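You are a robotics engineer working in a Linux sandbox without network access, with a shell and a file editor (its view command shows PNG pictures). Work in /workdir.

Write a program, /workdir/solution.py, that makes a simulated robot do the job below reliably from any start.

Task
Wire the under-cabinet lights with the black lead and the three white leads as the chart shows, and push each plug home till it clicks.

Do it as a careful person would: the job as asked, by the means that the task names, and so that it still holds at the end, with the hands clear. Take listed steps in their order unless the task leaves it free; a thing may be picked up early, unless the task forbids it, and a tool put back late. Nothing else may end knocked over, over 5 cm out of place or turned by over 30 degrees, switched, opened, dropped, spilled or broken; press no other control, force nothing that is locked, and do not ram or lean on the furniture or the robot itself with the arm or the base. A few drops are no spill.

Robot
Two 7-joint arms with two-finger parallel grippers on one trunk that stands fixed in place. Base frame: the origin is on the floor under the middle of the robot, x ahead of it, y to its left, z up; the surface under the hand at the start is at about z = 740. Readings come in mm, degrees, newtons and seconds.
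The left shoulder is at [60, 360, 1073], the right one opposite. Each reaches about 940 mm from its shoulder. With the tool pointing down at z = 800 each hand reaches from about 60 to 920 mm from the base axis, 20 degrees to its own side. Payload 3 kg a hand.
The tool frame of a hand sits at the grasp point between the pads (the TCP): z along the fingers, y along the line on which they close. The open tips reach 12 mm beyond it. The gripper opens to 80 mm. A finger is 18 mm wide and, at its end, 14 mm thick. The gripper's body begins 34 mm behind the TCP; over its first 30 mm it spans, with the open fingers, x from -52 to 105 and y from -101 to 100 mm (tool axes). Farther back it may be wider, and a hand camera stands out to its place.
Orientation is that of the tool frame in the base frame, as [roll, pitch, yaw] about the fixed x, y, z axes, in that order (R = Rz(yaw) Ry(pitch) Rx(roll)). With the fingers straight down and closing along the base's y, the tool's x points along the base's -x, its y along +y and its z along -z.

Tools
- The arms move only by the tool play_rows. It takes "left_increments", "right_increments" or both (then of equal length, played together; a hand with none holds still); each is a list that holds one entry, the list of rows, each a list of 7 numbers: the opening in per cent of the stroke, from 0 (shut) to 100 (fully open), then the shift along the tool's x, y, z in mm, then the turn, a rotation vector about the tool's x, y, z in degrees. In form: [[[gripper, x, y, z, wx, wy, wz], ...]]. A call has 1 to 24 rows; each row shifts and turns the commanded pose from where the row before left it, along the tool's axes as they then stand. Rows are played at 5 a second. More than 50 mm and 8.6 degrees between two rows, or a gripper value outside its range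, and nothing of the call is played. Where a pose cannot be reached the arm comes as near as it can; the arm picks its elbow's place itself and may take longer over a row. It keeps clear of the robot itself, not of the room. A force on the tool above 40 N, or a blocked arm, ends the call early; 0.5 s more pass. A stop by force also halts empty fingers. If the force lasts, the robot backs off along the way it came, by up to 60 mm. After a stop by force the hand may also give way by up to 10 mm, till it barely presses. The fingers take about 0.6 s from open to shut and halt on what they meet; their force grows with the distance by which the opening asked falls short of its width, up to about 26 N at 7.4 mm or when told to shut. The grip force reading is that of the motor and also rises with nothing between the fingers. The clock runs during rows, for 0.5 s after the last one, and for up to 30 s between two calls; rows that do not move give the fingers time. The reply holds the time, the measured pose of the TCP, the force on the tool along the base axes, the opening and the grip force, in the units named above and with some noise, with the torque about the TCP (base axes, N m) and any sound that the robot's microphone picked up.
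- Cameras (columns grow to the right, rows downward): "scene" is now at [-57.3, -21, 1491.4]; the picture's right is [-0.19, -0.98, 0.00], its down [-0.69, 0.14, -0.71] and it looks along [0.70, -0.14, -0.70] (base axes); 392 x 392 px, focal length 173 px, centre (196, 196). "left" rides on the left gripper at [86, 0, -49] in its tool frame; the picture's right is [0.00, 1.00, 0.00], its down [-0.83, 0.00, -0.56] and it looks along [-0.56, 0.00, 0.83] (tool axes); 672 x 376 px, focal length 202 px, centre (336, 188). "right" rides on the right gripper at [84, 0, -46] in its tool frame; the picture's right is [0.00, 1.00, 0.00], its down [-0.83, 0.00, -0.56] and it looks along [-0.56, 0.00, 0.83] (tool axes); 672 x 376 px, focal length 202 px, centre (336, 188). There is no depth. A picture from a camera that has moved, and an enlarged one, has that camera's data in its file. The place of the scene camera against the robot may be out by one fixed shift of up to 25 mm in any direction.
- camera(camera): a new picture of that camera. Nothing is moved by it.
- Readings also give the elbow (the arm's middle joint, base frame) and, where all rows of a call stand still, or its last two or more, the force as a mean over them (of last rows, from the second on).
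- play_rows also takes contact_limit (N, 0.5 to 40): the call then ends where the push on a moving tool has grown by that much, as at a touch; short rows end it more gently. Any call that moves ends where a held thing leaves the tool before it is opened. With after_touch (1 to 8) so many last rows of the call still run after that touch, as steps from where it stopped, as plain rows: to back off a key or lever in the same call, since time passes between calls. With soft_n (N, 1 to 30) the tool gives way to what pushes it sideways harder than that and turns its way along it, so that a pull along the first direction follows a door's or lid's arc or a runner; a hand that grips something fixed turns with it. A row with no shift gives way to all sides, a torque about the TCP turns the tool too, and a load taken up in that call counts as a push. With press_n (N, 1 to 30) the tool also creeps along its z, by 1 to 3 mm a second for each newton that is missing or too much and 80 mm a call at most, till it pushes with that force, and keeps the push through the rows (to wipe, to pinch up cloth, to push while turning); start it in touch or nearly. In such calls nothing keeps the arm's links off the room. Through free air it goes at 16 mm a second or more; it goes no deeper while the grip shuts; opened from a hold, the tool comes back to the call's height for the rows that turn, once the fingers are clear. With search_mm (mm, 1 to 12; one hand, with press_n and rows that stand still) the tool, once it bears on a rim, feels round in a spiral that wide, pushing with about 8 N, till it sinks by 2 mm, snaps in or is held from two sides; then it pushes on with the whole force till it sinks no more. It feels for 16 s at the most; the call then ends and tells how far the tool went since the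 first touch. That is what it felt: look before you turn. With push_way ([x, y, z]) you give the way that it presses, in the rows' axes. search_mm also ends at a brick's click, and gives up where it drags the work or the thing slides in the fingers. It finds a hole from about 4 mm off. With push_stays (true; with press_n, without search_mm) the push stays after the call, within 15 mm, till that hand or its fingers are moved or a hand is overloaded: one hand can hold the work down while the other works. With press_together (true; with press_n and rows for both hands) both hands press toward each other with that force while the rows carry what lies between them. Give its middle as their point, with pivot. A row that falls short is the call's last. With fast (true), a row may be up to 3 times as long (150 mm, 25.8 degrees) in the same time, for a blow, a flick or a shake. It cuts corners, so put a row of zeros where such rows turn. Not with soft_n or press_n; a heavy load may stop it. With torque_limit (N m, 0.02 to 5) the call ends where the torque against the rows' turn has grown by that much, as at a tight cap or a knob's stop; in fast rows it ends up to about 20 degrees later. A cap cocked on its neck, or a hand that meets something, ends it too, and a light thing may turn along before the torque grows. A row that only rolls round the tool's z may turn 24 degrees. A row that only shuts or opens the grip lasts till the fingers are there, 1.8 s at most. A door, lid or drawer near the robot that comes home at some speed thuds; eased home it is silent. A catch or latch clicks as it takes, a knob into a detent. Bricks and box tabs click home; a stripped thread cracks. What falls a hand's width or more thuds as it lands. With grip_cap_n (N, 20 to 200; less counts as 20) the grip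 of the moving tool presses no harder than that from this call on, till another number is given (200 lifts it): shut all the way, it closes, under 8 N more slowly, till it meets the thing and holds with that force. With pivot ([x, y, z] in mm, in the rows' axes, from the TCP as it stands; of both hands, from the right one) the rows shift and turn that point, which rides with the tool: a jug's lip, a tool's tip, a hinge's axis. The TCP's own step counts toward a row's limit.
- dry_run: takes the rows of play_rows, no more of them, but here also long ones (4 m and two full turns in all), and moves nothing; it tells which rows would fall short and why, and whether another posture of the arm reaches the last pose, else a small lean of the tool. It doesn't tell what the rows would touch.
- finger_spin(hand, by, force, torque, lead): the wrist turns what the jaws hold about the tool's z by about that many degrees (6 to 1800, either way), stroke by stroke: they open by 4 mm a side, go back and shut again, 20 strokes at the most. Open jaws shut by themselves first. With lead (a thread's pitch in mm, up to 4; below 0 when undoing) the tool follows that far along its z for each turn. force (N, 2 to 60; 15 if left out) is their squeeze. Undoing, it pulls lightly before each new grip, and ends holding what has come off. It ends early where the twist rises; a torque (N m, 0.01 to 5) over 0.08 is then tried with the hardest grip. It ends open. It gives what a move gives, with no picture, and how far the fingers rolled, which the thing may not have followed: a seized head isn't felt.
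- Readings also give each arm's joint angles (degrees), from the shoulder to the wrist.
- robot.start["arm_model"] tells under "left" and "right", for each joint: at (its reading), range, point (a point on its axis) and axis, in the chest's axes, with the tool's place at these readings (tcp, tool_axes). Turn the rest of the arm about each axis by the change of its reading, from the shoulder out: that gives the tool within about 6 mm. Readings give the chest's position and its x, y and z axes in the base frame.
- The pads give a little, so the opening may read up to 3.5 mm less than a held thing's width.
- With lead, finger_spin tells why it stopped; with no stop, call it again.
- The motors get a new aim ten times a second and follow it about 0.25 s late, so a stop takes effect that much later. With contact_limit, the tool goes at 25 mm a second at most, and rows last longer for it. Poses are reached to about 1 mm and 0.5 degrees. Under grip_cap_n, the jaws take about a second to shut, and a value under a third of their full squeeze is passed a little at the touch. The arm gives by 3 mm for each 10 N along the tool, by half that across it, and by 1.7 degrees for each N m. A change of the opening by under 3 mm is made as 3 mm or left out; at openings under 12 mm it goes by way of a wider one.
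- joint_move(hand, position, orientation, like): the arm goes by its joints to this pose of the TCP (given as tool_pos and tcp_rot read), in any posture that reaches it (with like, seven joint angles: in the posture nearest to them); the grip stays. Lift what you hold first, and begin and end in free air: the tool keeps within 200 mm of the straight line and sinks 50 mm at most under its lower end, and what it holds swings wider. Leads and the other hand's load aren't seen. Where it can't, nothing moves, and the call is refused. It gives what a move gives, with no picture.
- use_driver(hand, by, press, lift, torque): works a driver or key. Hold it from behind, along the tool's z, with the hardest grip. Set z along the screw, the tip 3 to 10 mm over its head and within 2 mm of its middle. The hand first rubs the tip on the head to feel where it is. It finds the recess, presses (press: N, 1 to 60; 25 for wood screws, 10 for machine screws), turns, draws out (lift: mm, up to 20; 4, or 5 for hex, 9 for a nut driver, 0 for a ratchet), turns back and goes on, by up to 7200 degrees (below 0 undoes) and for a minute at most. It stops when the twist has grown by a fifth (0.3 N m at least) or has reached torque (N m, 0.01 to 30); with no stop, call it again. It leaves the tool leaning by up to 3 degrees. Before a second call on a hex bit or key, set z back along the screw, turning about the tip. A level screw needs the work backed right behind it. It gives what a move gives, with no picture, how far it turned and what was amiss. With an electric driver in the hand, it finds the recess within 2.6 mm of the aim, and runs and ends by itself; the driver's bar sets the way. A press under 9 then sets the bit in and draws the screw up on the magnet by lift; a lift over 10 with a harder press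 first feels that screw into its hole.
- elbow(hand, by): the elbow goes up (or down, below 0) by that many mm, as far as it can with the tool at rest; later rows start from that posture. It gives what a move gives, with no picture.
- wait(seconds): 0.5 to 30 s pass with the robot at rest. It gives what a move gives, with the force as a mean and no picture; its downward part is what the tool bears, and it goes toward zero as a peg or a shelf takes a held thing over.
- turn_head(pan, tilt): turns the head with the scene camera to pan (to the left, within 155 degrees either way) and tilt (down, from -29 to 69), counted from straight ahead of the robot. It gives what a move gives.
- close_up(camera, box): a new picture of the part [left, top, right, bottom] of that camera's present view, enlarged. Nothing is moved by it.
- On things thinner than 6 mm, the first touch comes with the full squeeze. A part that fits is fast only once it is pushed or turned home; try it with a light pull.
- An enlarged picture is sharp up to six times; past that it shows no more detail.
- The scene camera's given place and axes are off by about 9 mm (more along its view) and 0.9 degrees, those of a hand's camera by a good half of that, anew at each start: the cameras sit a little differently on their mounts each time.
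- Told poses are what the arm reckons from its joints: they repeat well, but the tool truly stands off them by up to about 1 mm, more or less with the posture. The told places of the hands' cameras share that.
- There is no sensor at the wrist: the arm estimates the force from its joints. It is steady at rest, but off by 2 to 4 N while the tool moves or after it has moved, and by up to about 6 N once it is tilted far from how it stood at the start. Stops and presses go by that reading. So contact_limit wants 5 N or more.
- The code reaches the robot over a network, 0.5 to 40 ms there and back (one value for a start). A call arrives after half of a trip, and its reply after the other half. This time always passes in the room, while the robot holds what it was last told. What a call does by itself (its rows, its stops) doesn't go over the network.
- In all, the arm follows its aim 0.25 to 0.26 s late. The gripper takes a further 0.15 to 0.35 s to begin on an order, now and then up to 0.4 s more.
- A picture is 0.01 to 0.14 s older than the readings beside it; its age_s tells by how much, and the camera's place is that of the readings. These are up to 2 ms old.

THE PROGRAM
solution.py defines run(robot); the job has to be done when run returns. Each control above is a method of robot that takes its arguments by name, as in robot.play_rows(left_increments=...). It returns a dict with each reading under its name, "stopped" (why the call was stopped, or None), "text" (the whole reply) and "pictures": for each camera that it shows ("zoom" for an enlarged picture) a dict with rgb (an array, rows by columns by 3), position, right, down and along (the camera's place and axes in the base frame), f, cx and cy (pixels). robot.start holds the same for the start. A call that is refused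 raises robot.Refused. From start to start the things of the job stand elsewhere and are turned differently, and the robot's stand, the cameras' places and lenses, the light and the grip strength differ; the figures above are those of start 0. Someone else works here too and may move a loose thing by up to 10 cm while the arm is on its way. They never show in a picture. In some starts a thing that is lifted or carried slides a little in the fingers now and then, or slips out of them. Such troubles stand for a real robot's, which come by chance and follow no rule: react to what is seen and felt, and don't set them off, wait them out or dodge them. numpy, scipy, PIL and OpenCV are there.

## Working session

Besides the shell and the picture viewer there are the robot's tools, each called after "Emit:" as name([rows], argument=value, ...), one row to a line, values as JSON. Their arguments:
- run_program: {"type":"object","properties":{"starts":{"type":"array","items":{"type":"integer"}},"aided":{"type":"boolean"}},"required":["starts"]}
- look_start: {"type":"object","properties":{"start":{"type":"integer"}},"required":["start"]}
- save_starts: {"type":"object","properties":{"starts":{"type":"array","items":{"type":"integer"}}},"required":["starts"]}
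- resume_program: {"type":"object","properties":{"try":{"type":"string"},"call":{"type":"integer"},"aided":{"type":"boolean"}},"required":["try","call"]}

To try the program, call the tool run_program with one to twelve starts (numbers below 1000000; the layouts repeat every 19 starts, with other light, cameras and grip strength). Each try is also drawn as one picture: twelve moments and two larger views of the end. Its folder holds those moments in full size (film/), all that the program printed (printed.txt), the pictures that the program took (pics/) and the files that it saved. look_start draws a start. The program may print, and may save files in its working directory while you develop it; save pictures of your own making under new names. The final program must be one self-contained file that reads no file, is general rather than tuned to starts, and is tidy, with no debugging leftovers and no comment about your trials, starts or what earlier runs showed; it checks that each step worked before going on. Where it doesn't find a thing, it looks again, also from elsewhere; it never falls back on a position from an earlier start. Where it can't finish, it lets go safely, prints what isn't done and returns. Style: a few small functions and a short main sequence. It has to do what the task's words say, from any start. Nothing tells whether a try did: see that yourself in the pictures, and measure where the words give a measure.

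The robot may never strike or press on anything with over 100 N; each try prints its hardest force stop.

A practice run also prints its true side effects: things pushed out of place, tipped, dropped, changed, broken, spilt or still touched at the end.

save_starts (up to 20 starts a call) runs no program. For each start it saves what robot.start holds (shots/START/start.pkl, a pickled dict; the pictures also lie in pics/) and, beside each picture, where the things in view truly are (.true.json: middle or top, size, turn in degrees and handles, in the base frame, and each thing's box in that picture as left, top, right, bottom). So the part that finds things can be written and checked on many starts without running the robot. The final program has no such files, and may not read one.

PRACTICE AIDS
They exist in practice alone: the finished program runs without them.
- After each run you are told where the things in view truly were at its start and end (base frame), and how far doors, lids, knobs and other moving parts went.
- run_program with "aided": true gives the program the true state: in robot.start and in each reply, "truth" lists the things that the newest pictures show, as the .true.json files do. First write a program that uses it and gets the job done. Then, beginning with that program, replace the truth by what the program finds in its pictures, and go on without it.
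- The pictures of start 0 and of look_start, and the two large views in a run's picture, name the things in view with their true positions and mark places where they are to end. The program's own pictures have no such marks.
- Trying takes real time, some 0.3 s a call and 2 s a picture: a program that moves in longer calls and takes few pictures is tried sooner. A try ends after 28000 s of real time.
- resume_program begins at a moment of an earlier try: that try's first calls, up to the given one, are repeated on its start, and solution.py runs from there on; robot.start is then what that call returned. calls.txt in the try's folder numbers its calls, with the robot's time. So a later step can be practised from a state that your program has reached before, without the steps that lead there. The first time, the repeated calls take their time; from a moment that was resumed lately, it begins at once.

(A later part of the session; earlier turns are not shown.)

```bash
cd /workdir && cat src/d_schart.py src/e_leads.py
```

```text
# ---------------------------------------------------------------- the chart

def long_box(outline):
    """The corners, clockwise from the top left, of an outline that has the shape of a box on the chart; else None."""
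    rectangle = cv2.minAreaRect(outline)
    short, long = sorted(rectangle[1])
    if short > 9 and 2 < long / short < 5 and cv2.contourArea(cv2.convexHull(outline)) > 0.8 * short * long:
        corners = cv2.boxPoints(rectangle)
        left, right = (pair[pair[:, 1].argsort()] for pair in corners[corners[:, 0].argsort()].reshape(2, 2, 2))
        return np.array([left[0], right[0], right[1], left[1]])


def chart_boxes(picture):
    """The corners of the chart's eight blue boxes, as 4 rows by 2 columns by 4 corners, or None."""
    rgb = blur(picture, 1.5) + 8
    blue, found = np.log(rgb[..., 2] / rgb[..., 0]), []
    for level in np.arange(-0.5, 0.5, 0.01):
        outlines = cv2.findContours((blue > level).astype(np.uint8), cv2.RETR_EXTERNAL, cv2.CHAIN_APPROX_SIMPLE)[0]
        boxes = [box for box in map(long_box, outlines) if box is not None]
        for box in boxes:
            size = np.linalg.norm(box[1] - box[0])
            near = [b for b in boxes if 0.75 < np.linalg.norm(b[1] - b[0]) / size < 1.33 and abs(b - box).max() < 2.6 * size]
            if len(near) == 8:
                columns = np.reshape(sorted(near, key=lambda b: b[0, 0]), (2, 4, 4, 2))
                found.append(np.stack([sorted(column, key=lambda b: b[0, 1]) for column in columns], 1))
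                break
    return np.median(found, axis=0) if found else None


def likeness(picture, corners, label):
    """How well the word in a box of the chart matches a lamp's label."""
    mapping = cv2.getPerspectiveTransform(np.float32(corners), np.float32([[12, 6], [108, 6], [108, 38], [12, 38]]))
    word = cv2.warpPerspective(picture, mapping, (120, 44)).mean(2, dtype=np.float32)
    patterns = [cv2.resize(blur(label, 1.5), size, interpolation=cv2.INTER_AREA)
                for size in itertools.product(range(76, 108, 2), range(20, 34, 3))]
    return max(cv2.matchTemplate(word, pattern, cv2.TM_CCOEFF_NORMED).max() for pattern in patterns)


def lamp_labels(hand, height):
    spots = [hand.rail(grid(np.arange(19, 2, -0.3), SOCKETS[lamp] + np.arange(32, -32, -0.3), BOX_TOP)) for lamp in LAMPS]
    go(hand, ([-30, SOCKETS['B'], height], (0, 0, 0)))
    view = hand.look(spots)
    return [view.warp(spot).mean(2) for spot in spots]


def chart_picture(hand, y):
    """An upright picture of the space behind the rail: from the hand at a place along it, or else from the head."""
    if y is not None:
        go(hand, ([-180, y, 200], (0, 0, 35)))
        return hand.look(hand.rail(grid(180, [-330, 330], [0, 240]))).rgb[::-1, ::-1].copy()
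    hand.park()
    space = hand.rail(grid([60, 330], [-300, 300], [BENCH, 300]).reshape(-1, 3))
    pixels = View(hand.robot.camera(camera='scene')['pictures']['scene']).project(space)
    box = np.clip(np.r_[pixels.min(0), pixels.max(0)], 0, 391).astype(int).tolist()
    return hand.robot.close_up(camera='scene', box=box)['pictures']['zoom']['rgb']


def read_chart(hand):
    """For each socket, the one that it is to be joined to. The chart's words are matched with the lamps' labels."""
    for height, y in ((140, None), (160, -50), (130, -120), (180, 20)):
        labels, picture = lamp_labels(hand, height), chart_picture(hand, y)
        boxes = chart_boxes(picture)
        if boxes is not None:
            match = np.array([[likeness(picture, box, label) for label in labels] for box in boxes[1:, 1]])
            lamps, ranked = match.argmax(1), np.sort(match)
            print('chart', match.astype(float).round(2).tolist())  # DEV
            if len(set(lamps)) == 3 and (ranked[:, 2] > np.maximum(ranked[:, 1] + 0.15, 0.6)).all():
                pairs = [('OUT', 'IN')] + [(str(row + 1), LAMPS[lamp]) for row, lamp in enumerate(lamps)]
                return dict(pairs + [pair[::-1] for pair in pairs])
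    raise Trouble('the chart could not be read')


# ---------------------------------------------------------------- plugs and leads

def ring(x, radius):
    angles = np.linspace(0, 2 * np.pi, 16, endpoint=False)
    return np.c_[np.full(16, x), radius * np.cos(angles), radius * np.sin(angles)]


def rounded_box(half, radius):
    ball = np.vstack([ring(radius * np.sin(a), radius * np.cos(a)) for a in np.radians([-90, -45, 0, 45, 90])])
    return np.vstack([np.multiply(s, np.subtract(half, radius)) + ball for s in itertools.product((-1, 1), repeat=3)])


# A plug's convex parts. Its frame lies in the middle of the body, with x along the pin.
BODY, RELIEF = rounded_box((14, 6, 6), 1.5), np.vstack([ring(-14, 4.2), ring(-24, 3)])
PIN, STUB = np.vstack([ring(14, 2.75), ring(22.5, 2.75), ring(24, 1.4)]), np.vstack([ring(-24, 2), ring(-36, 2)])
RAIL_BLOCK = np.array(list(itertools.product((-2, 68), (-325, 300), (BENCH, BOX_TOP))))
CORD = {'white': 426.5, 'black': 265.0}   # lengths between the plugs


@dataclass(eq=False)
class Plug:
    """A plug, in the rail's frame."""
    colour: str
    middle: np.ndarray
    yaw: float
    socket: str = None
    beset: bool = False     # another cord lies where the fingers come down
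    covered: bool = False   # the black lead lies over this one
    mate: 'Plug' = field(default=None, repr=False)
    cord: np.ndarray = field(default=None, repr=False)   # the way of its cord, from here to the mate

    @property
    def frame(self):
        return upright([*self.middle, self.yaw])

    @property
    def line(self):
        """Points from the pin's tip to the cord's far end."""
        return np.vstack([self.frame(np.outer(np.arange(24, -25, -4), X)), self.cord])


def colour_for(socket):
    return 'black' if socket in ('OUT', 'IN') else 'white'


def seated(socket, out=0.0):
    """A plug in a socket that stands out by so much from its place when home."""
    return Plug(colour_for(socket), socket_point(socket) - (14 + out) * X, 0.0, socket)


def top_view(views, rail, xs, ys, scale=2):
    """Pictures taken from one place, joined into one that looks straight down; its pose is in the rail's frame."""
    eye, height = rail.local(views[0].eye), BENCH + 2
    points = rail(grid(np.arange(xs[1], xs[0], -1 / scale), np.arange(ys[1], ys[0], -1 / scale), height))
    rgb, done = np.zeros(points.shape, np.float32), np.zeros(points.shape[:2], bool)
    for view in views:
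        part, shown = view.warp(points), view.shows(points)
        if (shown & done).sum() > 500:
            part *= rgb[shown & done].mean(0) / part[shown & done].mean(0)
        rgb[shown & ~done] = part[shown & ~done]
        done |= shown
    rgb = rgb[tuple(ndimage.distance_transform_edt(~done, return_distances=False, return_indices=True))]
    return View(dict(rgb=rgb, position=eye, right=-Y, down=-X, along=-Z, f=scale * (eye[2] - height), shown=done,
                     cx=(ys[1] - eye[1]) * scale + 0.5, cy=(xs[1] - eye[0]) * scale + 0.5))


def tones(top, seats=()):
    """Maps of a view from above: where the bench is, where it is bare, and how surely a pixel is white or black."""
    rgb, shown = blur(top.rgb, 0.8) + 8, top.picture['shown']
    tint, light = np.log(rgb[..., 0] / rgb[..., 2]), rgb.mean(2)
    tint -= np.percentile(tint[shown], 65)
    bare = (tint > -0.2) & (tint < 0.3) & shown
    rows, columns = (np.flatnonzero(ndimage.median_filter(bare.mean(axis), 41) > 0.3) for axis in (1, 0))
    bench = np.zeros(bare.shape, np.uint8)
    bench[:rows.max(initial=0) + 1, :columns.max(initial=0) + 1] = 1
    for part in [RAIL_BLOCK] + [plug.frame(BODY * 1.3) for plug in seats]:
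        cv2.fillConvexPoly(bench, cv2.convexHull(top.project(part).astype(np.int32)), 0)
    bare &= bench > 0
    shade = light / np.sqrt(np.median(light[bare]) * (blur(light * bare, 20) + 0.1) / (blur(bare, 20) + 1e-3))
    plain, dark = np.clip((-tint - 0.12) / 0.2, 0, 1), np.clip((0.88 - shade) / 0.16, 0, 1)
    maps = dict(white=plain * (1 - dark), black=np.maximum(plain, np.clip((0.5 - shade) / 0.15, 0, 1)) * dark)
    return dict(bench=bench > 0, bare=bare, **{k: np.where(bench, m, 0.3).astype(np.float32) for k, m in maps.items()})


def silhouette(view, frame, parts, corner, size):
    """The parts as the camera would see them, in a square of the picture."""
    mask = np.zeros((size, size), np.uint8)
    for part in parts:
        pixels = np.round((view.project(frame(part)) - corner) * 16).astype(np.int32)
        cv2.fillConvexPoly(mask, cv2.convexHull(pixels), 1, shift=4)
    return mask > 0


def fit_plug(top, maps, plug, turns, reach):
    """The plug that fits the picture best within `reach` pixels and some turns of the given one, and its score."""
    half = 100
    corner = np.round(top.project(plug.middle)).astype(int) - half
    own, other = (cv2.getRectSubPix(maps[colour], (2 * (half + reach),) * 2, (corner + half - 0.5).tolist())
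                  for colour in sorted(CORD, key=lambda c: c != plug.colour))
    best = (-9, plug)
    for yaw in plug.yaw + np.asarray(turns):
        body, tail, pin = (silhouette(top, upright([*plug.middle, yaw]), parts, corner, 2 * half)
                           for parts in ([BODY], [RELIEF, STUB], [PIN]))
        distance = cv2.distanceTransform((~(body | tail | pin)).astype(np.uint8), cv2.DIST_L2, 3)
        body, tail, pin, round_it = (a / np.float32(max(a.sum(), 1)) for a in
                                     (body, tail & ~body, pin & ~body, (distance > 0) & (distance < 7)))
        match = (cv2.matchTemplate(own, 0.75 * body + 0.2 * tail + 0.05 * pin - 0.8 * round_it, cv2.TM_CCORR)
                 + cv2.matchTemplate(other, 0.4 * body + 0.1 * tail + 0.05 * pin - 0.15 * round_it, cv2.TM_CCORR))
        i, j = np.unravel_index(match.argmax(), match.shape)
        if match[i, j] > best[0]:
            shift = np.array([reach - i, reach - j, 0]) * (top.eye[2] - plug.middle[2]) / top.f
            best = (match[i, j], Plug(plug.colour, plug.middle + shift, (yaw + 180) % 360 - 180))
    return best


def find_plugs(top, maps):
    """What looks like a loose plug on the bench, the clearest first, with its score."""
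    found, kept = [], []
    for colour in CORD:
        thick = (blur(maps[colour], 7) - blur(maps[colour], 25)) * maps['bench']
        peaks = np.argwhere((thick == ndimage.maximum_filter(thick, 21)) & (thick > 0.3))
        for row, column in sorted(peaks, key=lambda peak: -thick[tuple(peak)])[:16]:
            ray = top.axes @ [*(np.array([column, row]) - top.centre) / top.f, 1]
            _, plug = fit_plug(top, maps, Plug(colour, top.eye + ray * (top.eye[2] - BENCH - 6), 0.0), range(0, 360, 10), 24)
            found.append(fit_plug(top, maps, plug, np.r_[-8:9:2, 172:189:2], 12))
    for score, plug in sorted(found, key=lambda f: -f[0]):
        if all((abs(p.frame.local(plug.middle)[:2]) > ((26, 10) if p.colour == plug.colour else (14, 8))).any() for _, p in kept):
            kept.append((score, plug))
    return kept


def ridges(top, maps, colour):
    """For 36 directions, what it costs to take each pixel for the middle of a cord that runs that way."""
    image = np.log(top.rgb[..., 2] + 10) if colour == 'white' else -np.log(top.rgb[..., 0] + 10)
    x, y = -np.mgrid[-12:13, -12:13] / 2
    costs = []
    for angle in np.radians(np.arange(0, 180, 5)):
        along, across = x * np.cos(angle) + y * np.sin(angle), y * np.cos(angle) - x * np.sin(angle)
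        kernel = np.exp(-along ** 2 / 12 - across ** 2 / 0.8)
        middle = cv2.filter2D(image, -1, kernel / kernel.sum())
        left, right = (cv2.warpAffine(middle, np.array([[1, 0, side * np.cos(angle)], [0, 1, -side * np.sin(angle)]]),
                                      middle.shape[::-1], borderMode=cv2.BORDER_REPLICATE) for side in (5.6, -5.6))
        height = 0.6 * (middle - np.maximum(left, right)) + 0.4 * (middle - (left + right) / 2)
        costs.append(np.exp(-np.maximum(height, 0) / 0.12).astype(np.float16))
    hidden = maps['black' if colour == 'white' else 'white'] > 0.6
    return np.minimum(costs, np.where(hidden, 0.3, 1).astype(np.float16))


def cord_height(plug, distance):
    """A cord's usual height at some distance from its plug: it arches down from a socket."""
    share = np.clip(distance / (130 if plug.socket else 40), 0, 1)
    return plug.middle[2] + (BENCH + 2 - plug.middle[2]) * share ** 2 * (3 - 2 * share)


def follow_cord(top, costs, plug, ends):
    """Follows a cord from its plug with a beam of likely ways. Gives the cost and the way to each of the ends."""
    step, length, bends = 4.0, CORD[plug.colour], np.radians([0, -3, 3, -7, 7, -12, 12, -20, 20])
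    places, headings = plug.frame([[-24, side, 0] for side in np.arange(-2, 2.1, 0.5)]), np.full(9, np.radians(plug.yaw + 180))
    totals, trail, best = np.zeros(9), [], {end: (np.inf, None) for end in ends}
    for count in range(1, int((length + 40) / step)):
        parents = np.repeat(np.arange(len(places)), len(bends))
        bend = np.tile(bends, len(places))
        headings = headings[parents] + bend
        drop = max(cord_height(plug, count * step), *(cord_height(e, length - count * step) for e in ends)) - places[0, 2]
        run = np.sqrt(step ** 2 - drop ** 2)
        before, places = places[parents], places[parents] + np.c_[run * np.cos(headings), run * np.sin(headings), 0 * bend + drop]
        a, b = top.project(before), top.project(places)
        way = np.round(np.degrees(np.arctan2(*(a - b).T)) / 5).astype(int) % 36
        column, row = np.clip(np.round((a + b) / 2).astype(int), 0, np.array(costs.shape[:0:-1]) - 1).T
        totals = totals[parents] + costs[way, row, column] + 6 * bend ** 2
        order = np.argsort(totals)
        cells = np.round(np.c_[places[order, :2] * 1.3, np.degrees(headings[order]) / 4]).astype(np.int64) @ [1 << 32, 1 << 16, 1]
        keep = order[np.sort(np.unique(cells, return_index=True)[1])[:1200]]
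        places, headings, totals = places[keep], headings[keep], totals[keep]
        trail.append((places, parents[keep]))
        for end in ends:
            gap = end.frame.local(places) + 24 * X
            excess = (count * step - gap[:, 0] - length) / (9 if plug.socket else 4)
            arrival = (totals * length / (count * step) + np.minimum(gap[:, 1] ** 2 / 4, 50) + np.maximum(abs(gap[:, 0]) - 4, 0)
                       + 6 * (1 - np.cos(headings - np.radians(end.yaw))) + 6 * np.log1p(excess ** 2 / 4))
            if arrival.min() < best[end][0]:
                best[end] = (arrival.min(), (count, arrival.argmin()))
    return {end: (cost, way_back(trail[:at[0]], at[1])) for end, (cost, at) in best.items()}


def way_back(trail, index):
    way = []
    for places, parents in reversed(trail):
        way.append(places[index])
        index = parents[index]
    return np.array(way[::-1])


def pairings(plugs):
    if not plugs:
        yield []
    for other in plugs[1:]:
        for rest in pairings([p for p in plugs[1:] if p is not other]):
            yield [(plugs[0], other)] + rest


def strangeness(a, b, before):
    """How far two plugs lie from the ends of any lead that was seen before."""
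    return min((sum(min(np.linalg.norm(p.middle - q.middle), 60) for p, q in ((a, old), (b, old.mate))) / 4
                for old in before if old.colour == a.colour), default=0)


def join_plugs(top, maps, plugs, chart, before):
    """Gives each of the plugs its mate and its cord, and tells how much doubt there is: none at zero."""
    costs, ways = ridges(top, maps, plugs[0].colour), {}
    for i, plug in enumerate(plugs[:-1]):
        done = [p for p in plugs if p.socket and p.socket == chart.get(plug.socket)]
        ends = [p for p in plugs[i + 1:] if p in done or not (done or plug.socket and p.socket)]
        ways.update({(plug, end): way for end, way in follow_cord(top, costs, plug, ends).items()} if ends else {})
    ranked = sorted(((sum(ways[pair][0] + strangeness(*pair, before) for pair in pairs), pairs)
                     for pairs in pairings(plugs) if all(pair in ways for pair in pairs)), key=lambda r: r[0])
    if not ranked:
        return np.inf
    (total, pairs), runner_up = ranked[0], ranked[1][0] if len(ranked) > 1 else np.inf
    for a, b in pairs:
        a.mate, b.mate, a.cord, b.cord = b, a, ways[a, b][1], ways[a, b][1][::-1]
    print('  join', plugs[0].colour, [round(float(ways[pair][0])) for pair in pairs], [round(strangeness(*pair, before)) for pair in pairs], np.round(runner_up - total))  # DEV
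    return max(max(ways[pair][0] for pair in pairs) - 40, 12 - (runner_up - total), 0)


def overview(hand, place):
    """A sharp view from above of the bench in front of the rail, with the camera near a place in the rail's frame."""
    angles, place = (hand.rail_pose[3], 0, -10), np.multiply(place, (1, 1, max(hand.lens['f'] / 200, 1)))
    way = hand.rail(place) - attitude(angles) @ hand.mount.origin - hand.shoulder
    way[:2] *= min((REACH - 40) / np.linalg.norm(way[:2]), 1)
    hand.rise()
    hand.move((hand.shoulder + way, angles))
    boxes = [[left, top, left + 224, top + 125] for top in (0, 112) for left in (8, 224, 440)]
    return top_view([hand.enlarge(box) for box in boxes], hand.rail, (-260, 20), (-450, 500))


def free_room(top, maps, plugs):
    """A function that tells how far points lie from the bench's edges and from any thing on it but the leads."""
    taken = (~maps['bare']).astype(np.uint8)
    for plug in plugs:
        cv2.fillConvexPoly(taken, cv2.convexHull(top.project(plug.frame(BODY * 1.7)).astype(np.int32)), 0)
    taken = cv2.morphologyEx(taken, cv2.MORPH_OPEN, np.ones((19, 19)))
    room = ndimage.distance_transform_edt(np.pad(taken[1:-1, 1:-1] == 0, 1)) / 2
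    return lambda points: ndimage.map_coordinates(room, top.project(points).T[::-1], order=0)


def in_socket(top, maps, socket):
    """The plug that sits in a socket, as deep as the picture shows it, or None."""
    corner, fits = np.round(top.project(seated(socket).middle)).astype(int) - 100, []
    own, bench = (cv2.getRectSubPix(np.float32(maps[k]), (200, 200), (corner + 99.5).tolist()) for k in (colour_for(socket), 'bench'))
    for out, side in itertools.product(np.arange(-2, 12, 0.5), (-1, 0, 1)):
        frame = upright([*seated(socket, out).middle + side * Y, 0])
        shares = own[silhouette(top, frame, [BODY, RELIEF, STUB], corner, 200) & (bench > 0)]
        fits.append(((shares - 0.5).sum(), shares.mean(), out))
    _, share, out = max(fits)
    return seated(socket, out) if share > 0.65 else None


def find_leads(top, chart, before):
    """How much doubt a view leaves, all plugs with their mates and cords, and the free room."""
    maps = tones(top)
    seats = [plug for plug in (in_socket(top, maps, socket) for socket in SOCKETS) if plug]
    maps, plugs, doubt = tones(top, seats), [], 0
    found = find_plugs(top, maps)
    for colour in CORD:
        group = [plug for plug in seats if plug.colour == colour]
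        missing = sum(colour_for(socket) == colour for socket in SOCKETS) - len(group)
        loose = [f for f in found if f[1].colour == colour][:missing]
        group += [plug for _, plug in loose]
        print(' survey', colour, [(p.socket, float(-14 - p.middle[0])) for p in group if p.socket], [round(float(s), 2) for s, _ in loose])  # DEV
        doubt += sum(100 * max(0.6 - score, 0) for score, _ in loose)
        doubt += join_plugs(top, maps, group, chart, before) if len(loose) == missing else np.inf
        plugs += group
    for plug in plugs:
        if plug.colour == 'white' and plug.mate:
            pixels = top.project(ndimage.zoom(plug.line, (4, 1), order=1))
            plug.covered = (ndimage.map_coordinates(maps['black'], pixels.T[::-1], order=1) > 0.8).sum() > 1
    print('  covered', [(p.mate.socket, p.middle[:2].round().tolist()) for p in plugs if p.covered and not p.socket])  # DEV
    keep_top(top, plugs)  # DEV
    return doubt, plugs, free_room(top, maps, plugs)


def survey(hand, chart, before):
    """The plugs and the free room. Looks again from elsewhere while there is a doubt, and takes the clearest view."""
    results = []
    for place in ([-130, 20, 300], [-110, 120 * hand.sign, 330], [-150, -60 * hand.sign, 330]):
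        results.append(find_leads(overview(hand, place), chart, before))
        if results[-1][0] == 0:
            break
        print('DOUBT', results[-1][0])  # DEV
    doubt, plugs, room = min(results, key=lambda result: result[0])
    if doubt == np.inf:
        raise Trouble('not all plugs are to be seen')
    return plugs, room
```

```bash
cd /workdir && cat src/f_work.py
```

```text
# ---------------------------------------------------------------- gripping

DEPTH = 10.5                        # of a held plug's middle under the TCP
GAP, CORD_GAP = 22.0, 14.0          # between the fingers, open for a plug and for a cord
PLUG_WIDTHS, CORD_WIDTHS = (10, 12), (0.5, 5.5)   # between the fingers, shut on one


def hand_hull(opening):
    """Points on the gripper's underside, its camera and its fingers, in the tool's frame."""
    parts = [grid([-22, 0, 22], np.linspace(-101, 101, 41), -34), grid([-52, -30], [-20, 20], -42), grid([70, 112], [-18, 18], -45)]
    parts += [grid([-10, 10], [-opening / 2 - out, opening / 2 + out], z) for out, z in ((13, 12), (14, -6), (23, -22), (23, -30))]
    return np.vstack([part.reshape(-1, 3) for part in parts])


def rail_clearance(points):
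    """How far the nearest of the points, in the rail's frame, stays off the boxes, the lamps and the chart."""
    blocks = [((-2, -325, BENCH), (68, 300, BENCH + 18)), ((0, -320, BENCH), (68, 300, BOX_TOP)), ((80, -400, BENCH), (400, 400, 300))]
    blocks += [((23, SOCKETS[name] - 23, 0), (68, SOCKETS[name] + 23, LAMP_TOP)) for name in LAMPS]
    low, high = np.array(blocks).transpose(1, 0, 2)[:, :, None]
    return np.maximum(low - points, points - high).max(2).min()


def overreach(hand, point):
    """By how much a point in the rail's frame lies beyond the upright tool's reach."""
    return np.linalg.norm((hand.rail(point) - hand.shoulder)[:2]) - REACH


def holding(point, angles, depth=DEPTH):
    """The tool's frame that has a point so far under its TCP."""
    axes = attitude(angles)
    return Frame(point - axes[:, 2] * depth, axes)


def go(hand, *stops, **options):
    """Moves through stops in the rail's frame, each the TCP's place and (yaw, roll, lean)."""
    return hand.move(*[(hand.rail(place), np.add(angles, (hand.rail_pose[3], 0, 0))) for place, angles in stops], **options)


def heading(way):
    return np.degrees(np.arctan2(way[1], way[0]))


def grip_angles(hand, point, yaw, lean=0.0, opening=GAP, depth=DEPTH):
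    """(yaw, roll, lean) in which the hand can take hold at a point without touching the rail, or None."""
    yaw = (yaw + 60 * hand.sign + 180) % 360 - 180 - 60 * hand.sign
    for roll in sorted(range(-8, 9, 2) if opening == GAP else range(-4, 5, 2), key=abs):
        if rail_clearance(holding(point, (yaw, roll, lean), depth)(hand_hull(opening))) > 2:
            return (yaw, roll, lean) if overreach(hand, point) < 12 else None


def lean_for(hand, socket):
    """The tool leans forward where it would else not reach the socket."""
    return float(np.clip(overreach(hand, socket_point(socket) - 12 * X) / 3.5, 0, 15))


def look_closely(hand, plug, angles):
    """Goes over a plug and measures it afresh."""
    hand.opening = GAP
    hand.rise()
    go(hand, ([*plug.middle[:2], 75], angles), ([*plug.middle[:2], 45], angles))
    view = hand.look(hand.rail(plug.middle + grid([-50, 50], [-50, 50], 0)))
    top = top_view([view], hand.rail, plug.middle[0] + np.array([-60, 60]), plug.middle[1] + np.array([-60, 60]))
    score, seen = fit_plug(top, tones(top), plug, np.r_[-12:13, 168:193], 20)
    print(' near', round(float(score), 2), (seen.middle - plug.middle).round(1), round(seen.yaw - plug.yaw), tell(hand, seen))  # DEV
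    keep_top(top, [seen])  # DEV
    if score < 0.55:
        raise Trouble(f'the {plug.colour} plug is no longer where it was seen')
    return seen


def take_hold(hand, point, angles, depth, widths):
    """Comes down on a thing, shuts the fingers and checks by their width that it alone lies between them."""
    place = holding(point, angles, depth).origin
    go(hand, ([*place[:2], 45], angles), (place + 14 * Z, angles), speed=120)
    go(hand, (place, angles), speed=20, contact_limit=8)
    print(' down', depth, bool(hand.reply['stopped']), (hand.rail.local(hand.tool.origin) - place).round(1), hand.force.round(1))  # DEV
    hand.grip(0)
    hand.depth = hand.tool.local(hand.rail(point))[2]
    print(' grip', hand.width, hand.reply[hand.side + '_grip_force'], round(hand.depth, 1))  # DEV
    if not widths[0] < hand.width < widths[1]:
        raise Trouble('the fingers did not get a clean hold')


def take_plug(hand, plug, lean=0.0):
    """Takes a plug by its sides, and higher up where the fingers would else catch a cord."""
    angles = grip_angles(hand, plug.middle, plug.yaw, lean)
    seen = look_closely(hand, plug, angles)
    reverse = np.cos(np.radians(seen.yaw - plug.yaw)) < 0
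    angles = grip_angles(hand, seen.middle, seen.yaw, lean) or (None if reverse else angles)
    if angles is None:
        raise Trouble(f'the {plug.colour} plug lies the other way round')
    take_hold(hand, seen.frame(-X), angles, DEPTH + 2.5 * plug.beset, PLUG_WIDTHS)


def shift(hand, x=None, y=None, z=None, **options):
    """Moves the hand as it stands to new values of some of its coordinates in the rail's frame."""
    place = [old if new is None else new for old, new in zip(hand.rail.local(hand.tool.origin), (x, y, z))]
    return hand.move((hand.rail(place), hand.angles), **options)


def let_go(hand):
    """Lowers what the hand may hold to the bench, clear of the rail, and opens."""
    if hand.opening == 0 and hand.width > 1 and hand.tool.origin[2] > BENCH_Z + 30:
        shift(hand, x=min(hand.rail.local(hand.tool.origin)[0], -90), speed=25, contact_limit=20)
        shift(hand, z=BENCH + 22, speed=25, contact_limit=8)
    if hand.opening == 0:
        hand.grip(GAP)
    hand.rise()


def drag(hand, goal, height):
    """Draws what the hand holds to the goal, so high over the bench, and leaves it there."""
    shift(hand, z=BENCH + height, speed=50)
    if shift(hand, *goal[:2], speed=25, contact_limit=9):
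        shift(hand, z=BENCH + 19, speed=25, contact_limit=8)
    print(' drawn', hand.reply['stopped'], hand.width)  # DEV
    hand.grip(hand.width + 10)
    hand.rise()


def draw_by_plug(hand, plug, goal):
    take_plug(hand, plug)
    drag(hand, goal, 45)


def draw_by_cord(hand, point, angles, goal):
    hand.opening = CORD_GAP
    hand.rise()
    go(hand, ([*point[:2], 75], angles))
    take_hold(hand, np.r_[point[:2], BENCH + 1], angles, 12, CORD_WIDTHS)
    drag(hand, goal, 28)


def lay_aside(hand, plug, lane):
    """Lifts the black lead right off the bench by its left plug and lays it down again along a lane."""
    take_plug(hand, plug)
    shift(hand, z=BENCH + 45, speed=50)
    along = (lane[1] - lane[0]) / np.linalg.norm(lane[1] - lane[0])
    low, high = lane[1] + 40 * Z, lane[0] + 75 * along + 310 * Z
    print(' lane', lane[:, :2].tolist())  # DEV
    if not go(hand, *[(place, (heading(along), 0, 0)) for place in (low, high, high - 30 * Z, low)], speed=25, contact_limit=12):
        raise Trouble('the black lead was caught or slipped on the way')
    drag(hand, lane[1], 45)


def slide(hand, point, goal):
    """Presses the shut fingertips lightly on a plug and slides it over the bench, slowly lest it roll."""
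    hand.opening = 0
    hand.rise()
    go(hand, ([*point[:2], 75], (0, 0, 0)), ([*point[:2], 30], (0, 0, 0)))
    if shift(hand, z=BENCH + 30, speed=25, contact_limit=8):
        hand.play(hand.still(6), press_n=5)
        print(' pressed', hand.reply['stopped'], hand.rail.local(hand.tool.origin).round(1), hand.force.round(1))  # DEV
        shift(hand, *goal[:2], speed=7, press_n=5)
        print(' slid', hand.reply['stopped'], hand.rail.local(hand.tool.origin).round(1), hand.force.round(1))  # DEV
    hand.rise()


# ---------------------------------------------------------------- plugging in

def clicked(reply):
    return 'snap' in str(reply.get('heard'))


def push_home(hand, touch, click=False):
    """Pushes the held plug in step by step till it has clicked and goes no deeper; tells whether it has.

    `touch` is the TCP's place with the pin's tip at the mouth. The hand gives way to the side as it pushes.
    """
    aim, rest, depth = hand.rail.local(hand.tool.origin) - touch, hand.force, -9
    for _ in range(12):
        load = (hand.force - rest) @ hand.rail.axes
        step = np.r_[max(3 - aim[0], 2.5), np.clip(0.12 * load[1:], -0.6, 0.6)]
        reply = hand.play([[0, *(hand.rail.axes @ step @ hand.tool.axes / 3), 0, 0, 0]] * 3 + hand.still(2))
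        place, force = hand.rail.local(hand.tool.origin) - touch, (rest - hand.force) @ hand.rail.axes[:, 0]
        print('   step', (aim + step).round(1), place.round(1), (hand.force - rest).round(1), reply.get('heard'), reply['stopped'])  # DEV
        home = click and place[0] < depth + 0.4
        aim, depth, click = aim + step, place[0], click or clicked(reply)
        if reply['stopped']:
            return click
        if home or force > (31 if depth > 2 else 12) or depth > 14:
            break
    hand.play([[0, *(hand.rail.axes @ (place - aim) @ hand.tool.axes / 2), 0, 0, 0]] * 2 + hand.still(2))
    print('   eased', (hand.rail.local(hand.tool.origin) - touch).round(1), (hand.force - rest).round(1))  # DEV
    return click


def feel_for_mouth(hand):
    way = hand.rail.axes[:, 0] @ hand.tool.axes
    reply = hand.play(hand.still(5), press_n=12, push_way=way.tolist(), search_mm=5)
    print('   search', reply['stopped'], reply.get('heard'))  # DEV
    return clicked(reply)


def touching(hand, socket, lean):
    """The TCP's place when the pin of the held plug is at a socket's mouth."""
    return holding(socket_point(socket) - 25 * X, (0, 0, lean), hand.depth).origin


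def way_to(here, plug, socket, start, end):
    """Stops for carrying a plug to its socket while the tool turns from one attitude to another.

    Where the other end is plugged in, the cord is lifted off the bench and comes down as far out as its loop
    will reach: it then lands on the other leads and does not sweep them to the edge.
    """
    there = np.array([-50.0, SOCKETS[socket], here[2]])
    if not plug.mate.socket:
        return [(here, start), (there, end)]
    length, anchor = CORD[plug.colour], socket_point(plug.mate.socket) - 60 * X
    landing = np.r_[-40 - (length - abs(there[1] - anchor[1])) / 2, there[1:]]
    stops = []
    for share in np.linspace(0, 1, 5):
        place = here + share * (landing - here)
        height = np.sqrt(np.clip((length - 110) ** 2 - np.sum((place - anchor)[:2] ** 2), 35 ** 2, 200 ** 2))
        stops.append(([*place[:2], height], np.add(start, share * np.subtract(end, start))))
    return stops + [(landing, end), (there, end)]


def carry(hand, plug, socket, lean):
    """Draws the held plug back from under what may arch over its pin and brings it before its socket."""
    angles = hand.angles - (hand.rail_pose[3], 0, 0)
    raised = hand.rail.local(hand.tool.origin) + 10 * Z
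    back = raised - 15 * turn('z', angles[0]) @ X
    stops = way_to(np.r_[back[:2], 35], plug, socket, angles, (0, 0, lean))
    if not go(hand, (raised, angles), (back, angles), *stops, speed=25, contact_limit=15):
        raise Trouble('the lead was caught or slipped on the way')


def plug_in(hand, socket, lean):
    touch, angles = touching(hand, socket, lean), (0, 0, lean)
    for attempt in range(3):
        go(hand, (touch - 25 * X, angles), speed=60)
        keep_held(hand, 'far')  # DEV
        if hand.width < PLUG_WIDTHS[0]:
            raise Trouble('the plug slipped out of the fingers')
        go(hand, (touch - 6 * X, angles), speed=80)
        go(hand, (touch - 4 * X, angles), speed=80)
        print(' push', socket, attempt, round(hand.reply['time_s']))  # DEV
        if attempt and feel_for_mouth(hand):
            return push_home(hand, touch, click=True)
        if push_home(hand, touch):
            return True
    raise Trouble(f'the plug did not click into socket {socket}')


def connect(hand, plug, socket, home):
    lean = lean_for(hand, socket)
    take_plug(hand, plug, lean)
    carry(hand, plug, socket, lean)
    plug_in(hand, socket, lean)
    plug.middle = seated(socket).middle
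    home.add(socket)
    hand.grip(GAP)
    hand.rise()


def press_again(hand, plug, home):
    """Takes hold of a plug that is only partly in its socket and pushes it home."""
    lean = lean_for(hand, plug.socket)
    hand.opening = GAP
    hand.rise()
    go(hand, ([*plug.middle[:2], 75], (0, 0, lean)))
    take_hold(hand, plug.middle - 2 * X, (0, 0, lean), DEPTH, PLUG_WIDTHS)
    if push_home(hand, touching(hand, plug.socket, lean)):
        home.add(plug.socket)
    hand.grip(GAP)
    hand.rise()
```

```bash
cd /workdir && cat src/g_plan.py src/x_debug.py src/y_main.py
```

```text
# ---------------------------------------------------------------- what to do next

Step = namedtuple('Step', 'hand place socket action')   # who works, where it begins, to what end and how


def to_do(plugs, chart):
    """The loose plugs in their order, each with its socket.

    The white lead that makes the longest loop is closed last, when it can no longer sweep another off the bench.
    """
    order = [*LAMPS, *sorted('123', key=lambda socket: SOCKETS[chart[socket]] - SOCKETS[socket]), 'IN', 'OUT']
    taken = {plug.socket for plug in plugs}
    sockets = {plug.mate: chart[plug.socket] for plug in plugs if plug.socket and not plug.mate.socket}
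    for colour, firsts in (('white', LAMPS), ('black', ['IN'])):
        free = [socket for socket in firsts if not {socket, chart[socket]} & taken]
        rights = [p for p in plugs if p.colour == colour and not (p.socket or p.mate.socket) and p.middle[1] <= p.mate.middle[1]]
        for plug, socket in zip(sorted(rights, key=lambda p: -p.middle[1]), free):
            sockets.update({plug: socket, plug.mate: chart[socket]})
    return sorted(sockets.items(), key=lambda job: order.index(job[1]))


def apart(these, those):
    """How near two sets of points come to each other, seen from above."""
    return cdist(np.reshape(these, (-1, 3))[:, :2], np.reshape(those, (-1, 3))[:, :2]).min(initial=np.inf)


def passes(a, b, points):
    """How near the straight way from a to b comes to any of the points."""
    return apart(np.linspace(a, b, 40), points)


def crowding(frame, plugs, own, opening=GAP, height=4):
    """How far other plugs, and cords so high over the bench, stay off the fingers that take a thing at this frame."""
    gaps, span = [], opening / 2 + 14
    for other in plugs:
        if other is not own:
            points = abs(frame.local(other.frame(np.outer(np.arange(-18, 19, 6), X))))
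            gaps.append(np.maximum(points[:, 0] - 17, points[:, 1] - span - 6).min())
        if own not in (other, other.mate):
            points = abs(frame.local(other.cord[other.cord[:, 2] > BENCH + height]))
            gaps.append(np.maximum(points[:, 0] - 13, points[:, 1] - span - 3).min(initial=np.inf))
    return min(gaps)


def hemmed_in(place, mate, socket, plugs):
    """Whether a plug of the short lead would be carried back over a finished one and wrap its cord round that."""
    back = mate.colour == 'black' and (SOCKETS[socket] - place[1]) * (mate.middle[1] - place[1]) > 0
    return back and any(passes(place, socket_point(socket) - 60 * X, p.cord) < 6 for p in plugs if p.socket and p.mate.socket)


def nearer_first(hands, y):
    return sorted(hands, key=lambda hand: -hand.sign * (y + 10))


def hand_for(hands, plug, socket):
    """The hand that can take a plug where it lies and bring it to its socket, or None."""
    for hand in nearer_first(hands, (plug.middle[1] + SOCKETS[socket]) / 2):
        if lean_for(hand, socket) < 15 and grip_angles(hand, plug.middle, plug.yaw, lean_for(hand, socket)):
            return hand


def trailed(chain, goals):
    """Where the points of a cord go when its first one is drawn straight to each of the goals."""
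    links = np.linalg.norm(np.diff(chain, axis=0), axis=1)
    chains = np.repeat(chain[None], len(goals), axis=0)
    for _ in range(25):
        chains[:, :4] += (goals - chain[0])[:, None] / 25
        for k in range(4, len(chain)):
            link = chains[:, k] - chains[:, k - 1]
            chains[:, k] = chains[:, k - 1] + link * np.minimum(1, links[k - 1] / np.linalg.norm(link, axis=1, keepdims=True))
    return chains


def holds(hands, plug, plugs):
    """Ways to get hold of a lead so as to move this plug: the hand, the place, how far along the cord, and the action."""
    cord, mate, last = plug.cord, plug.mate, -99
    point, hand = np.r_[min(plug.middle[0], -14), plug.middle[1:]], nearer_first(hands, plug.middle[1])[0]
    yield hand, point, 0, partial(slide, hand, point)
    for i in range(3, len(cord) - 3):
        yaw = heading(cord[i - 3] - cord[i + 3])
        if i >= last + 8 and cord[i, 2] < BENCH + 6 and crowding(upright([*cord[i], yaw]), plugs, plug, CORD_GAP, 0) > 3:
            for hand, flip in itertools.product(nearer_first(hands, cord[i, 1]), (0, 180)):
                angles = grip_angles(hand, np.r_[cord[i, :2], BENCH + 1], yaw + flip, 0, CORD_GAP, 12)
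                if angles:
                    yield hand, cord[i], i, partial(draw_by_cord, hand, cord[i], angles)
                    last = i
                    break
    hand = nearer_first(hands, mate.middle[1])[0]
    if not mate.socket and grip_angles(hand, mate.middle, mate.yaw) and crowding(mate.frame, plugs, mate) > 0:
        yield hand, mate.middle, len(cord) - 1, partial(draw_by_plug, hand, mate)


def tries(tried, place):
    """How often a step has begun at this place before: whatever still lies there did not yield to it."""
    return sum(np.linalg.norm(place - step.place) < 6 for step in tried)


def goals_for(plug, point, i, room):
    """Places on the bench to which a lead may be brought when it is held at a point `i` steps along from a plug."""
    xs, ys = (np.arange(-140, -55, 10), np.arange(-240, 241, 15)) if i else (np.arange(-150, -39, 5), np.arange(-40, 41, 10))
    goals = grid(xs, point[1] + ys, BENCH + 6).reshape(-1, 3)
    slack = (len(plug.cord) - i) * 4 - np.linalg.norm(goals - plug.mate.frame(-60 * X), axis=1)
    return goals[(room(goals) > 30) & ((slack > 0) | (plug.mate.socket is None))]


def plan_move(hands, plug, socket, plugs, room, tried, now=True):
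    """The best step that brings a plug to where it can be taken, now or later; or None."""
    raised = np.vstack([p.cord[p.cord[:, 2] > BENCH + 12] for p in plugs] + [p.middle for p in plugs if p.socket])
    others = [p.frame(x * X) for p in plugs if p is not plug for x in (-15, 15)]
    cords = np.vstack([p.cord for p in plugs if plug not in (p, p.mate)])
    best = (-np.inf, None)
    for hand, point, i, action in holds(hands, plug, plugs):
        chain = np.vstack([point, plug.cord[i:0:-3][1:], plug.frame([[-24, 0, 0], [0, 0, 0]])]) * [1, 1, 0] + (BENCH + 6) * Z
        goals = goals_for(plug, point, i, room)
        for goal, after in zip(goals, trailed(chain, goals)):
            moved, way = Plug(plug.colour, after[-1] + 3 * X, heading(after[-1] - after[-2])), np.linalg.norm(goal - chain[0])
            shoves = i == 0 and passes((2 * point + goal) / 3, goal, cords) < min(apart(point, cords), 8)
            effort = (8 + way / 25 + i / 10 if i else way / 8) + 15 * tries(tried, point)
            space = min(2 * crowding(moved.frame, plugs, plug), crowding(moved.frame, plugs, plug, height=0) + 25,
                        room(after[-1:])[0] - 15, 0 if shoves else 20)
            merit = space * (1 if now else 0.2) + min(-moved.middle[0], 60) / 4 - effort
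            if (merit > best[0] and way > 8 and overreach(hand, goal) < 0 and passes(point, goal, raised) > 22
                    and (i or passes(point, goal, others) > 22)
                    and not hemmed_in(moved.middle, plug.mate, socket, plugs) and hand_for(hands, moved, socket)):
                best = (merit, Step(hand, point, socket, partial(action, goal)))
                note = (action.func.__name__, hand.side, i, point[:2].round(), goal[:2].round(), moved.middle[:2].round(), round(moved.yaw), round(crowding(moved.frame, plugs, plug)), round(merit))  # DEV
    print(' draw', socket, best[1] and note)  # DEV
    return best[1]


def plan_take(hands, plug, socket, plugs, room, tried, action):
    """The step that does the action with a plug, or first brings the plug to where it can be taken; or None."""
    hand = hand_for(hands, plug, socket)
    free = hand and crowding(plug.frame, plugs, plug) > 0 and not hemmed_in(plug.middle, plug.mate, socket, plugs)
    print(' option', socket, action.func.__name__, hand and hand.side, plug.middle[:2].round(), round(plug.yaw), round(crowding(plug.frame, plugs, plug)), round(crowding(plug.frame, plugs, plug, height=0)), free and 'free')  # DEV
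    step = None if free and tries(tried, plug.middle) < 2 else plan_move(hands, plug, socket, plugs, room, tried)
    return step or hand and Step(hand, plug.middle, socket, partial(action, hand, plug))


def free_lane(plugs, room):
    """The two ends of the line, left of the white leads' sockets, that stays farthest off their loose parts."""
    lines = np.vstack([p.line for p in plugs if p.colour == 'white' and not p.socket])
    lanes = [np.array([[a, 125, BENCH + 6], [b, 435, BENCH + 6]]) for a, b in itertools.product(range(-150, -44, 5), repeat=2)]
    return max(lanes, key=lambda lane: min(passes(*lane, lines), room(lane).min() - 15, 35))


def plan_tidying(hands, jobs, plugs, room, tried):
    """A step that is due before the next plug is taken, or None.

    Plugs that lie against the rail are brought out before cords arch over them, and the black lead is
    taken off a cord that is about to be lifted.
    """
    first, step = jobs[0][0], None
    for plug, socket in jobs:
        if step or sum(old.socket == socket for old in tried) > 3:
            continue
        if plug.colour == first.colour and plug.middle[0] > -45 and not hand_for(hands, plug, socket):
            step = plan_move(hands, plug, socket, plugs, room, tried, plug is first)
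        elif socket == 'OUT' and first.covered and first.mate.socket:
            step = plan_take(hands, plug, socket, plugs, room, tried, partial(lay_aside, lane=free_lane(plugs, room)))
    return step


def plan_press(hands, plugs, home, tried, last):
    """A step for a plug that sits in a socket but has not clicked or, last of all, seems to stand out; or None."""
    for plug in plugs:
        hand, count = nearer_first(hands, plug.middle[1])[0], tries(tried, plug.middle)
        stands_out = last and plug.middle[0] < -14.9 and count == 0
        if plug.socket and (stands_out or plug.socket not in home and count < 2):
            print('PRESS', plug.socket, plug.middle)  # DEV
            return Step(hand, plug.middle, plug.socket, partial(press_again, hand, plug, home))


def next_step(hands, plugs, room, chart, home, tried):
    """What is to be done next; None when nothing is left to try."""
    for plug in plugs:
        plug.beset = crowding(plug.frame, plugs, plug, height=0) < 0
    jobs = to_do(plugs, chart)
    step = plan_press(hands, plugs, home, tried, last=not jobs)
    if step or not jobs:
        return step
    plug, socket = jobs[0]
    step = (plan_tidying(hands, jobs, plugs, room, tried)
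            or plan_take(hands, plug, socket, plugs, room, tried, partial(connect, socket=socket, home=home)))
    if step is None:
        raise Trouble(f'the plug for socket {socket} cannot be reached')
    return step


LOG = []
import builtins
def print(*a):
    with open('log.txt', 'a') as f:
        builtins.print(*a, file=f)
COUNT = itertools.count()


def keep_top(top, plugs):
    im = np.clip(top.rgb, 0, 255).astype('u1')
    raw = im.copy()
    for k, p in enumerate(plugs):
        cv2.polylines(im, [cv2.convexHull(top.project(p.frame(BODY)).astype('i4'))], True, (255, 0, 0), 1)
        cv2.circle(im, top.project(p.frame([24, 0, 0])).astype(int).tolist(), 3, (255, 0, 0), -1)
        if p.cord is not None and p.mate in plugs[k:]:
            cv2.polylines(im, [top.project(p.cord).round().astype('i4')], False, [(0, 0, 255), (0, 170, 0), (255, 0, 255), (0, 200, 255)][k % 4], 1)
    n = next(COUNT)
    name = f'top{n:02d}' if im.shape[1] > 1000 else f'near{n:02d}'
    cv2.imwrite(name + '.jpg', im[..., ::-1])
    LOG.append((name, dict(top.picture, rgb=cv2.imencode('.png', raw)[1], shown=np.packbits(top.picture['shown'])), sorted(p.socket for p in plugs if p.socket)))


def things(reply):
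    t = reply.get('truth') or []
    return t['things'] if isinstance(t, dict) else t


def tell(hand, plug):
    return ''


def keep_held(hand, tag):
    r = hand.robot.close_up(camera=hand.side, box=[256, 205, 416, 305])
    p = dict(r['pictures']['zoom'])
    p['rgb'] = cv2.imencode('.png', p['rgb'])[1]
    T = [np.array(t['centre']) for t in things(r) if 'plug' in t['name']]
    best = min(T, key=lambda c: np.linalg.norm(c - hand.tool.origin)) if T else None
    info = [t for t in things(r) if 'plug' in t['name'] and (t['centre'] == best).all()]
    if T:
        print('  held', tag, hand.tool.local(best).round(1), info[0].get('tilt'), hand.width)
    LOG.append(('held', tag, p, hand.fix, hand.tool.origin, hand.tool.axes, hand.rail_pose, info, hand.width))


def dump():
    import pickle
    pickle.dump(LOG, open('log.pkl', 'wb'))


# ---------------------------------------------------------------- the job

def wire(robot, hands, chart, home):
    """Looks, takes one step and looks again till all is done. `home` holds the sockets whose plugs have clicked."""
    hand, plugs, tried = hands[1], [], []
    for _ in range(30):
        if _ > 19: break  # DEV
        plugs, room = survey(hand, chart, plugs)
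        home &= {plug.socket for plug in plugs}
        step = next_step(hands, plugs, room, chart, home, tried)
        if step is None:
            return
        hand = step.hand
        tried.append(step)
        hands[hand is hands[0]].park()
        try:
            step.action()
        except (Trouble, robot.Refused) as trouble:
            print('TROUBLE', trouble)  # DEV
            print('Trying again:', trouble)
            let_go(hand)


def run(robot):
    hands, home = [Hand(robot, 'left'), Hand(robot, 'right')], set()
    try:
        locate_rail(*hands)
        wire(robot, hands, read_chart(hands[1]), home)
    except (Trouble, robot.Refused) as trouble:
        print('GIVE UP', trouble)  # DEV
        print('Stopped:', trouble)
    finally:  # DEV
        dump()  # DEV
    for hand in hands:
        with suppress(Trouble, robot.Refused):
            let_go(hand)
            hand.park()
    left = [socket for socket in SOCKETS if socket not in home]
    print('Not done: no plug has clicked into ' + ', '.join(left) if left else 'All eight plugs have clicked home.')
    builtins.print('left', left)  # DEV
```

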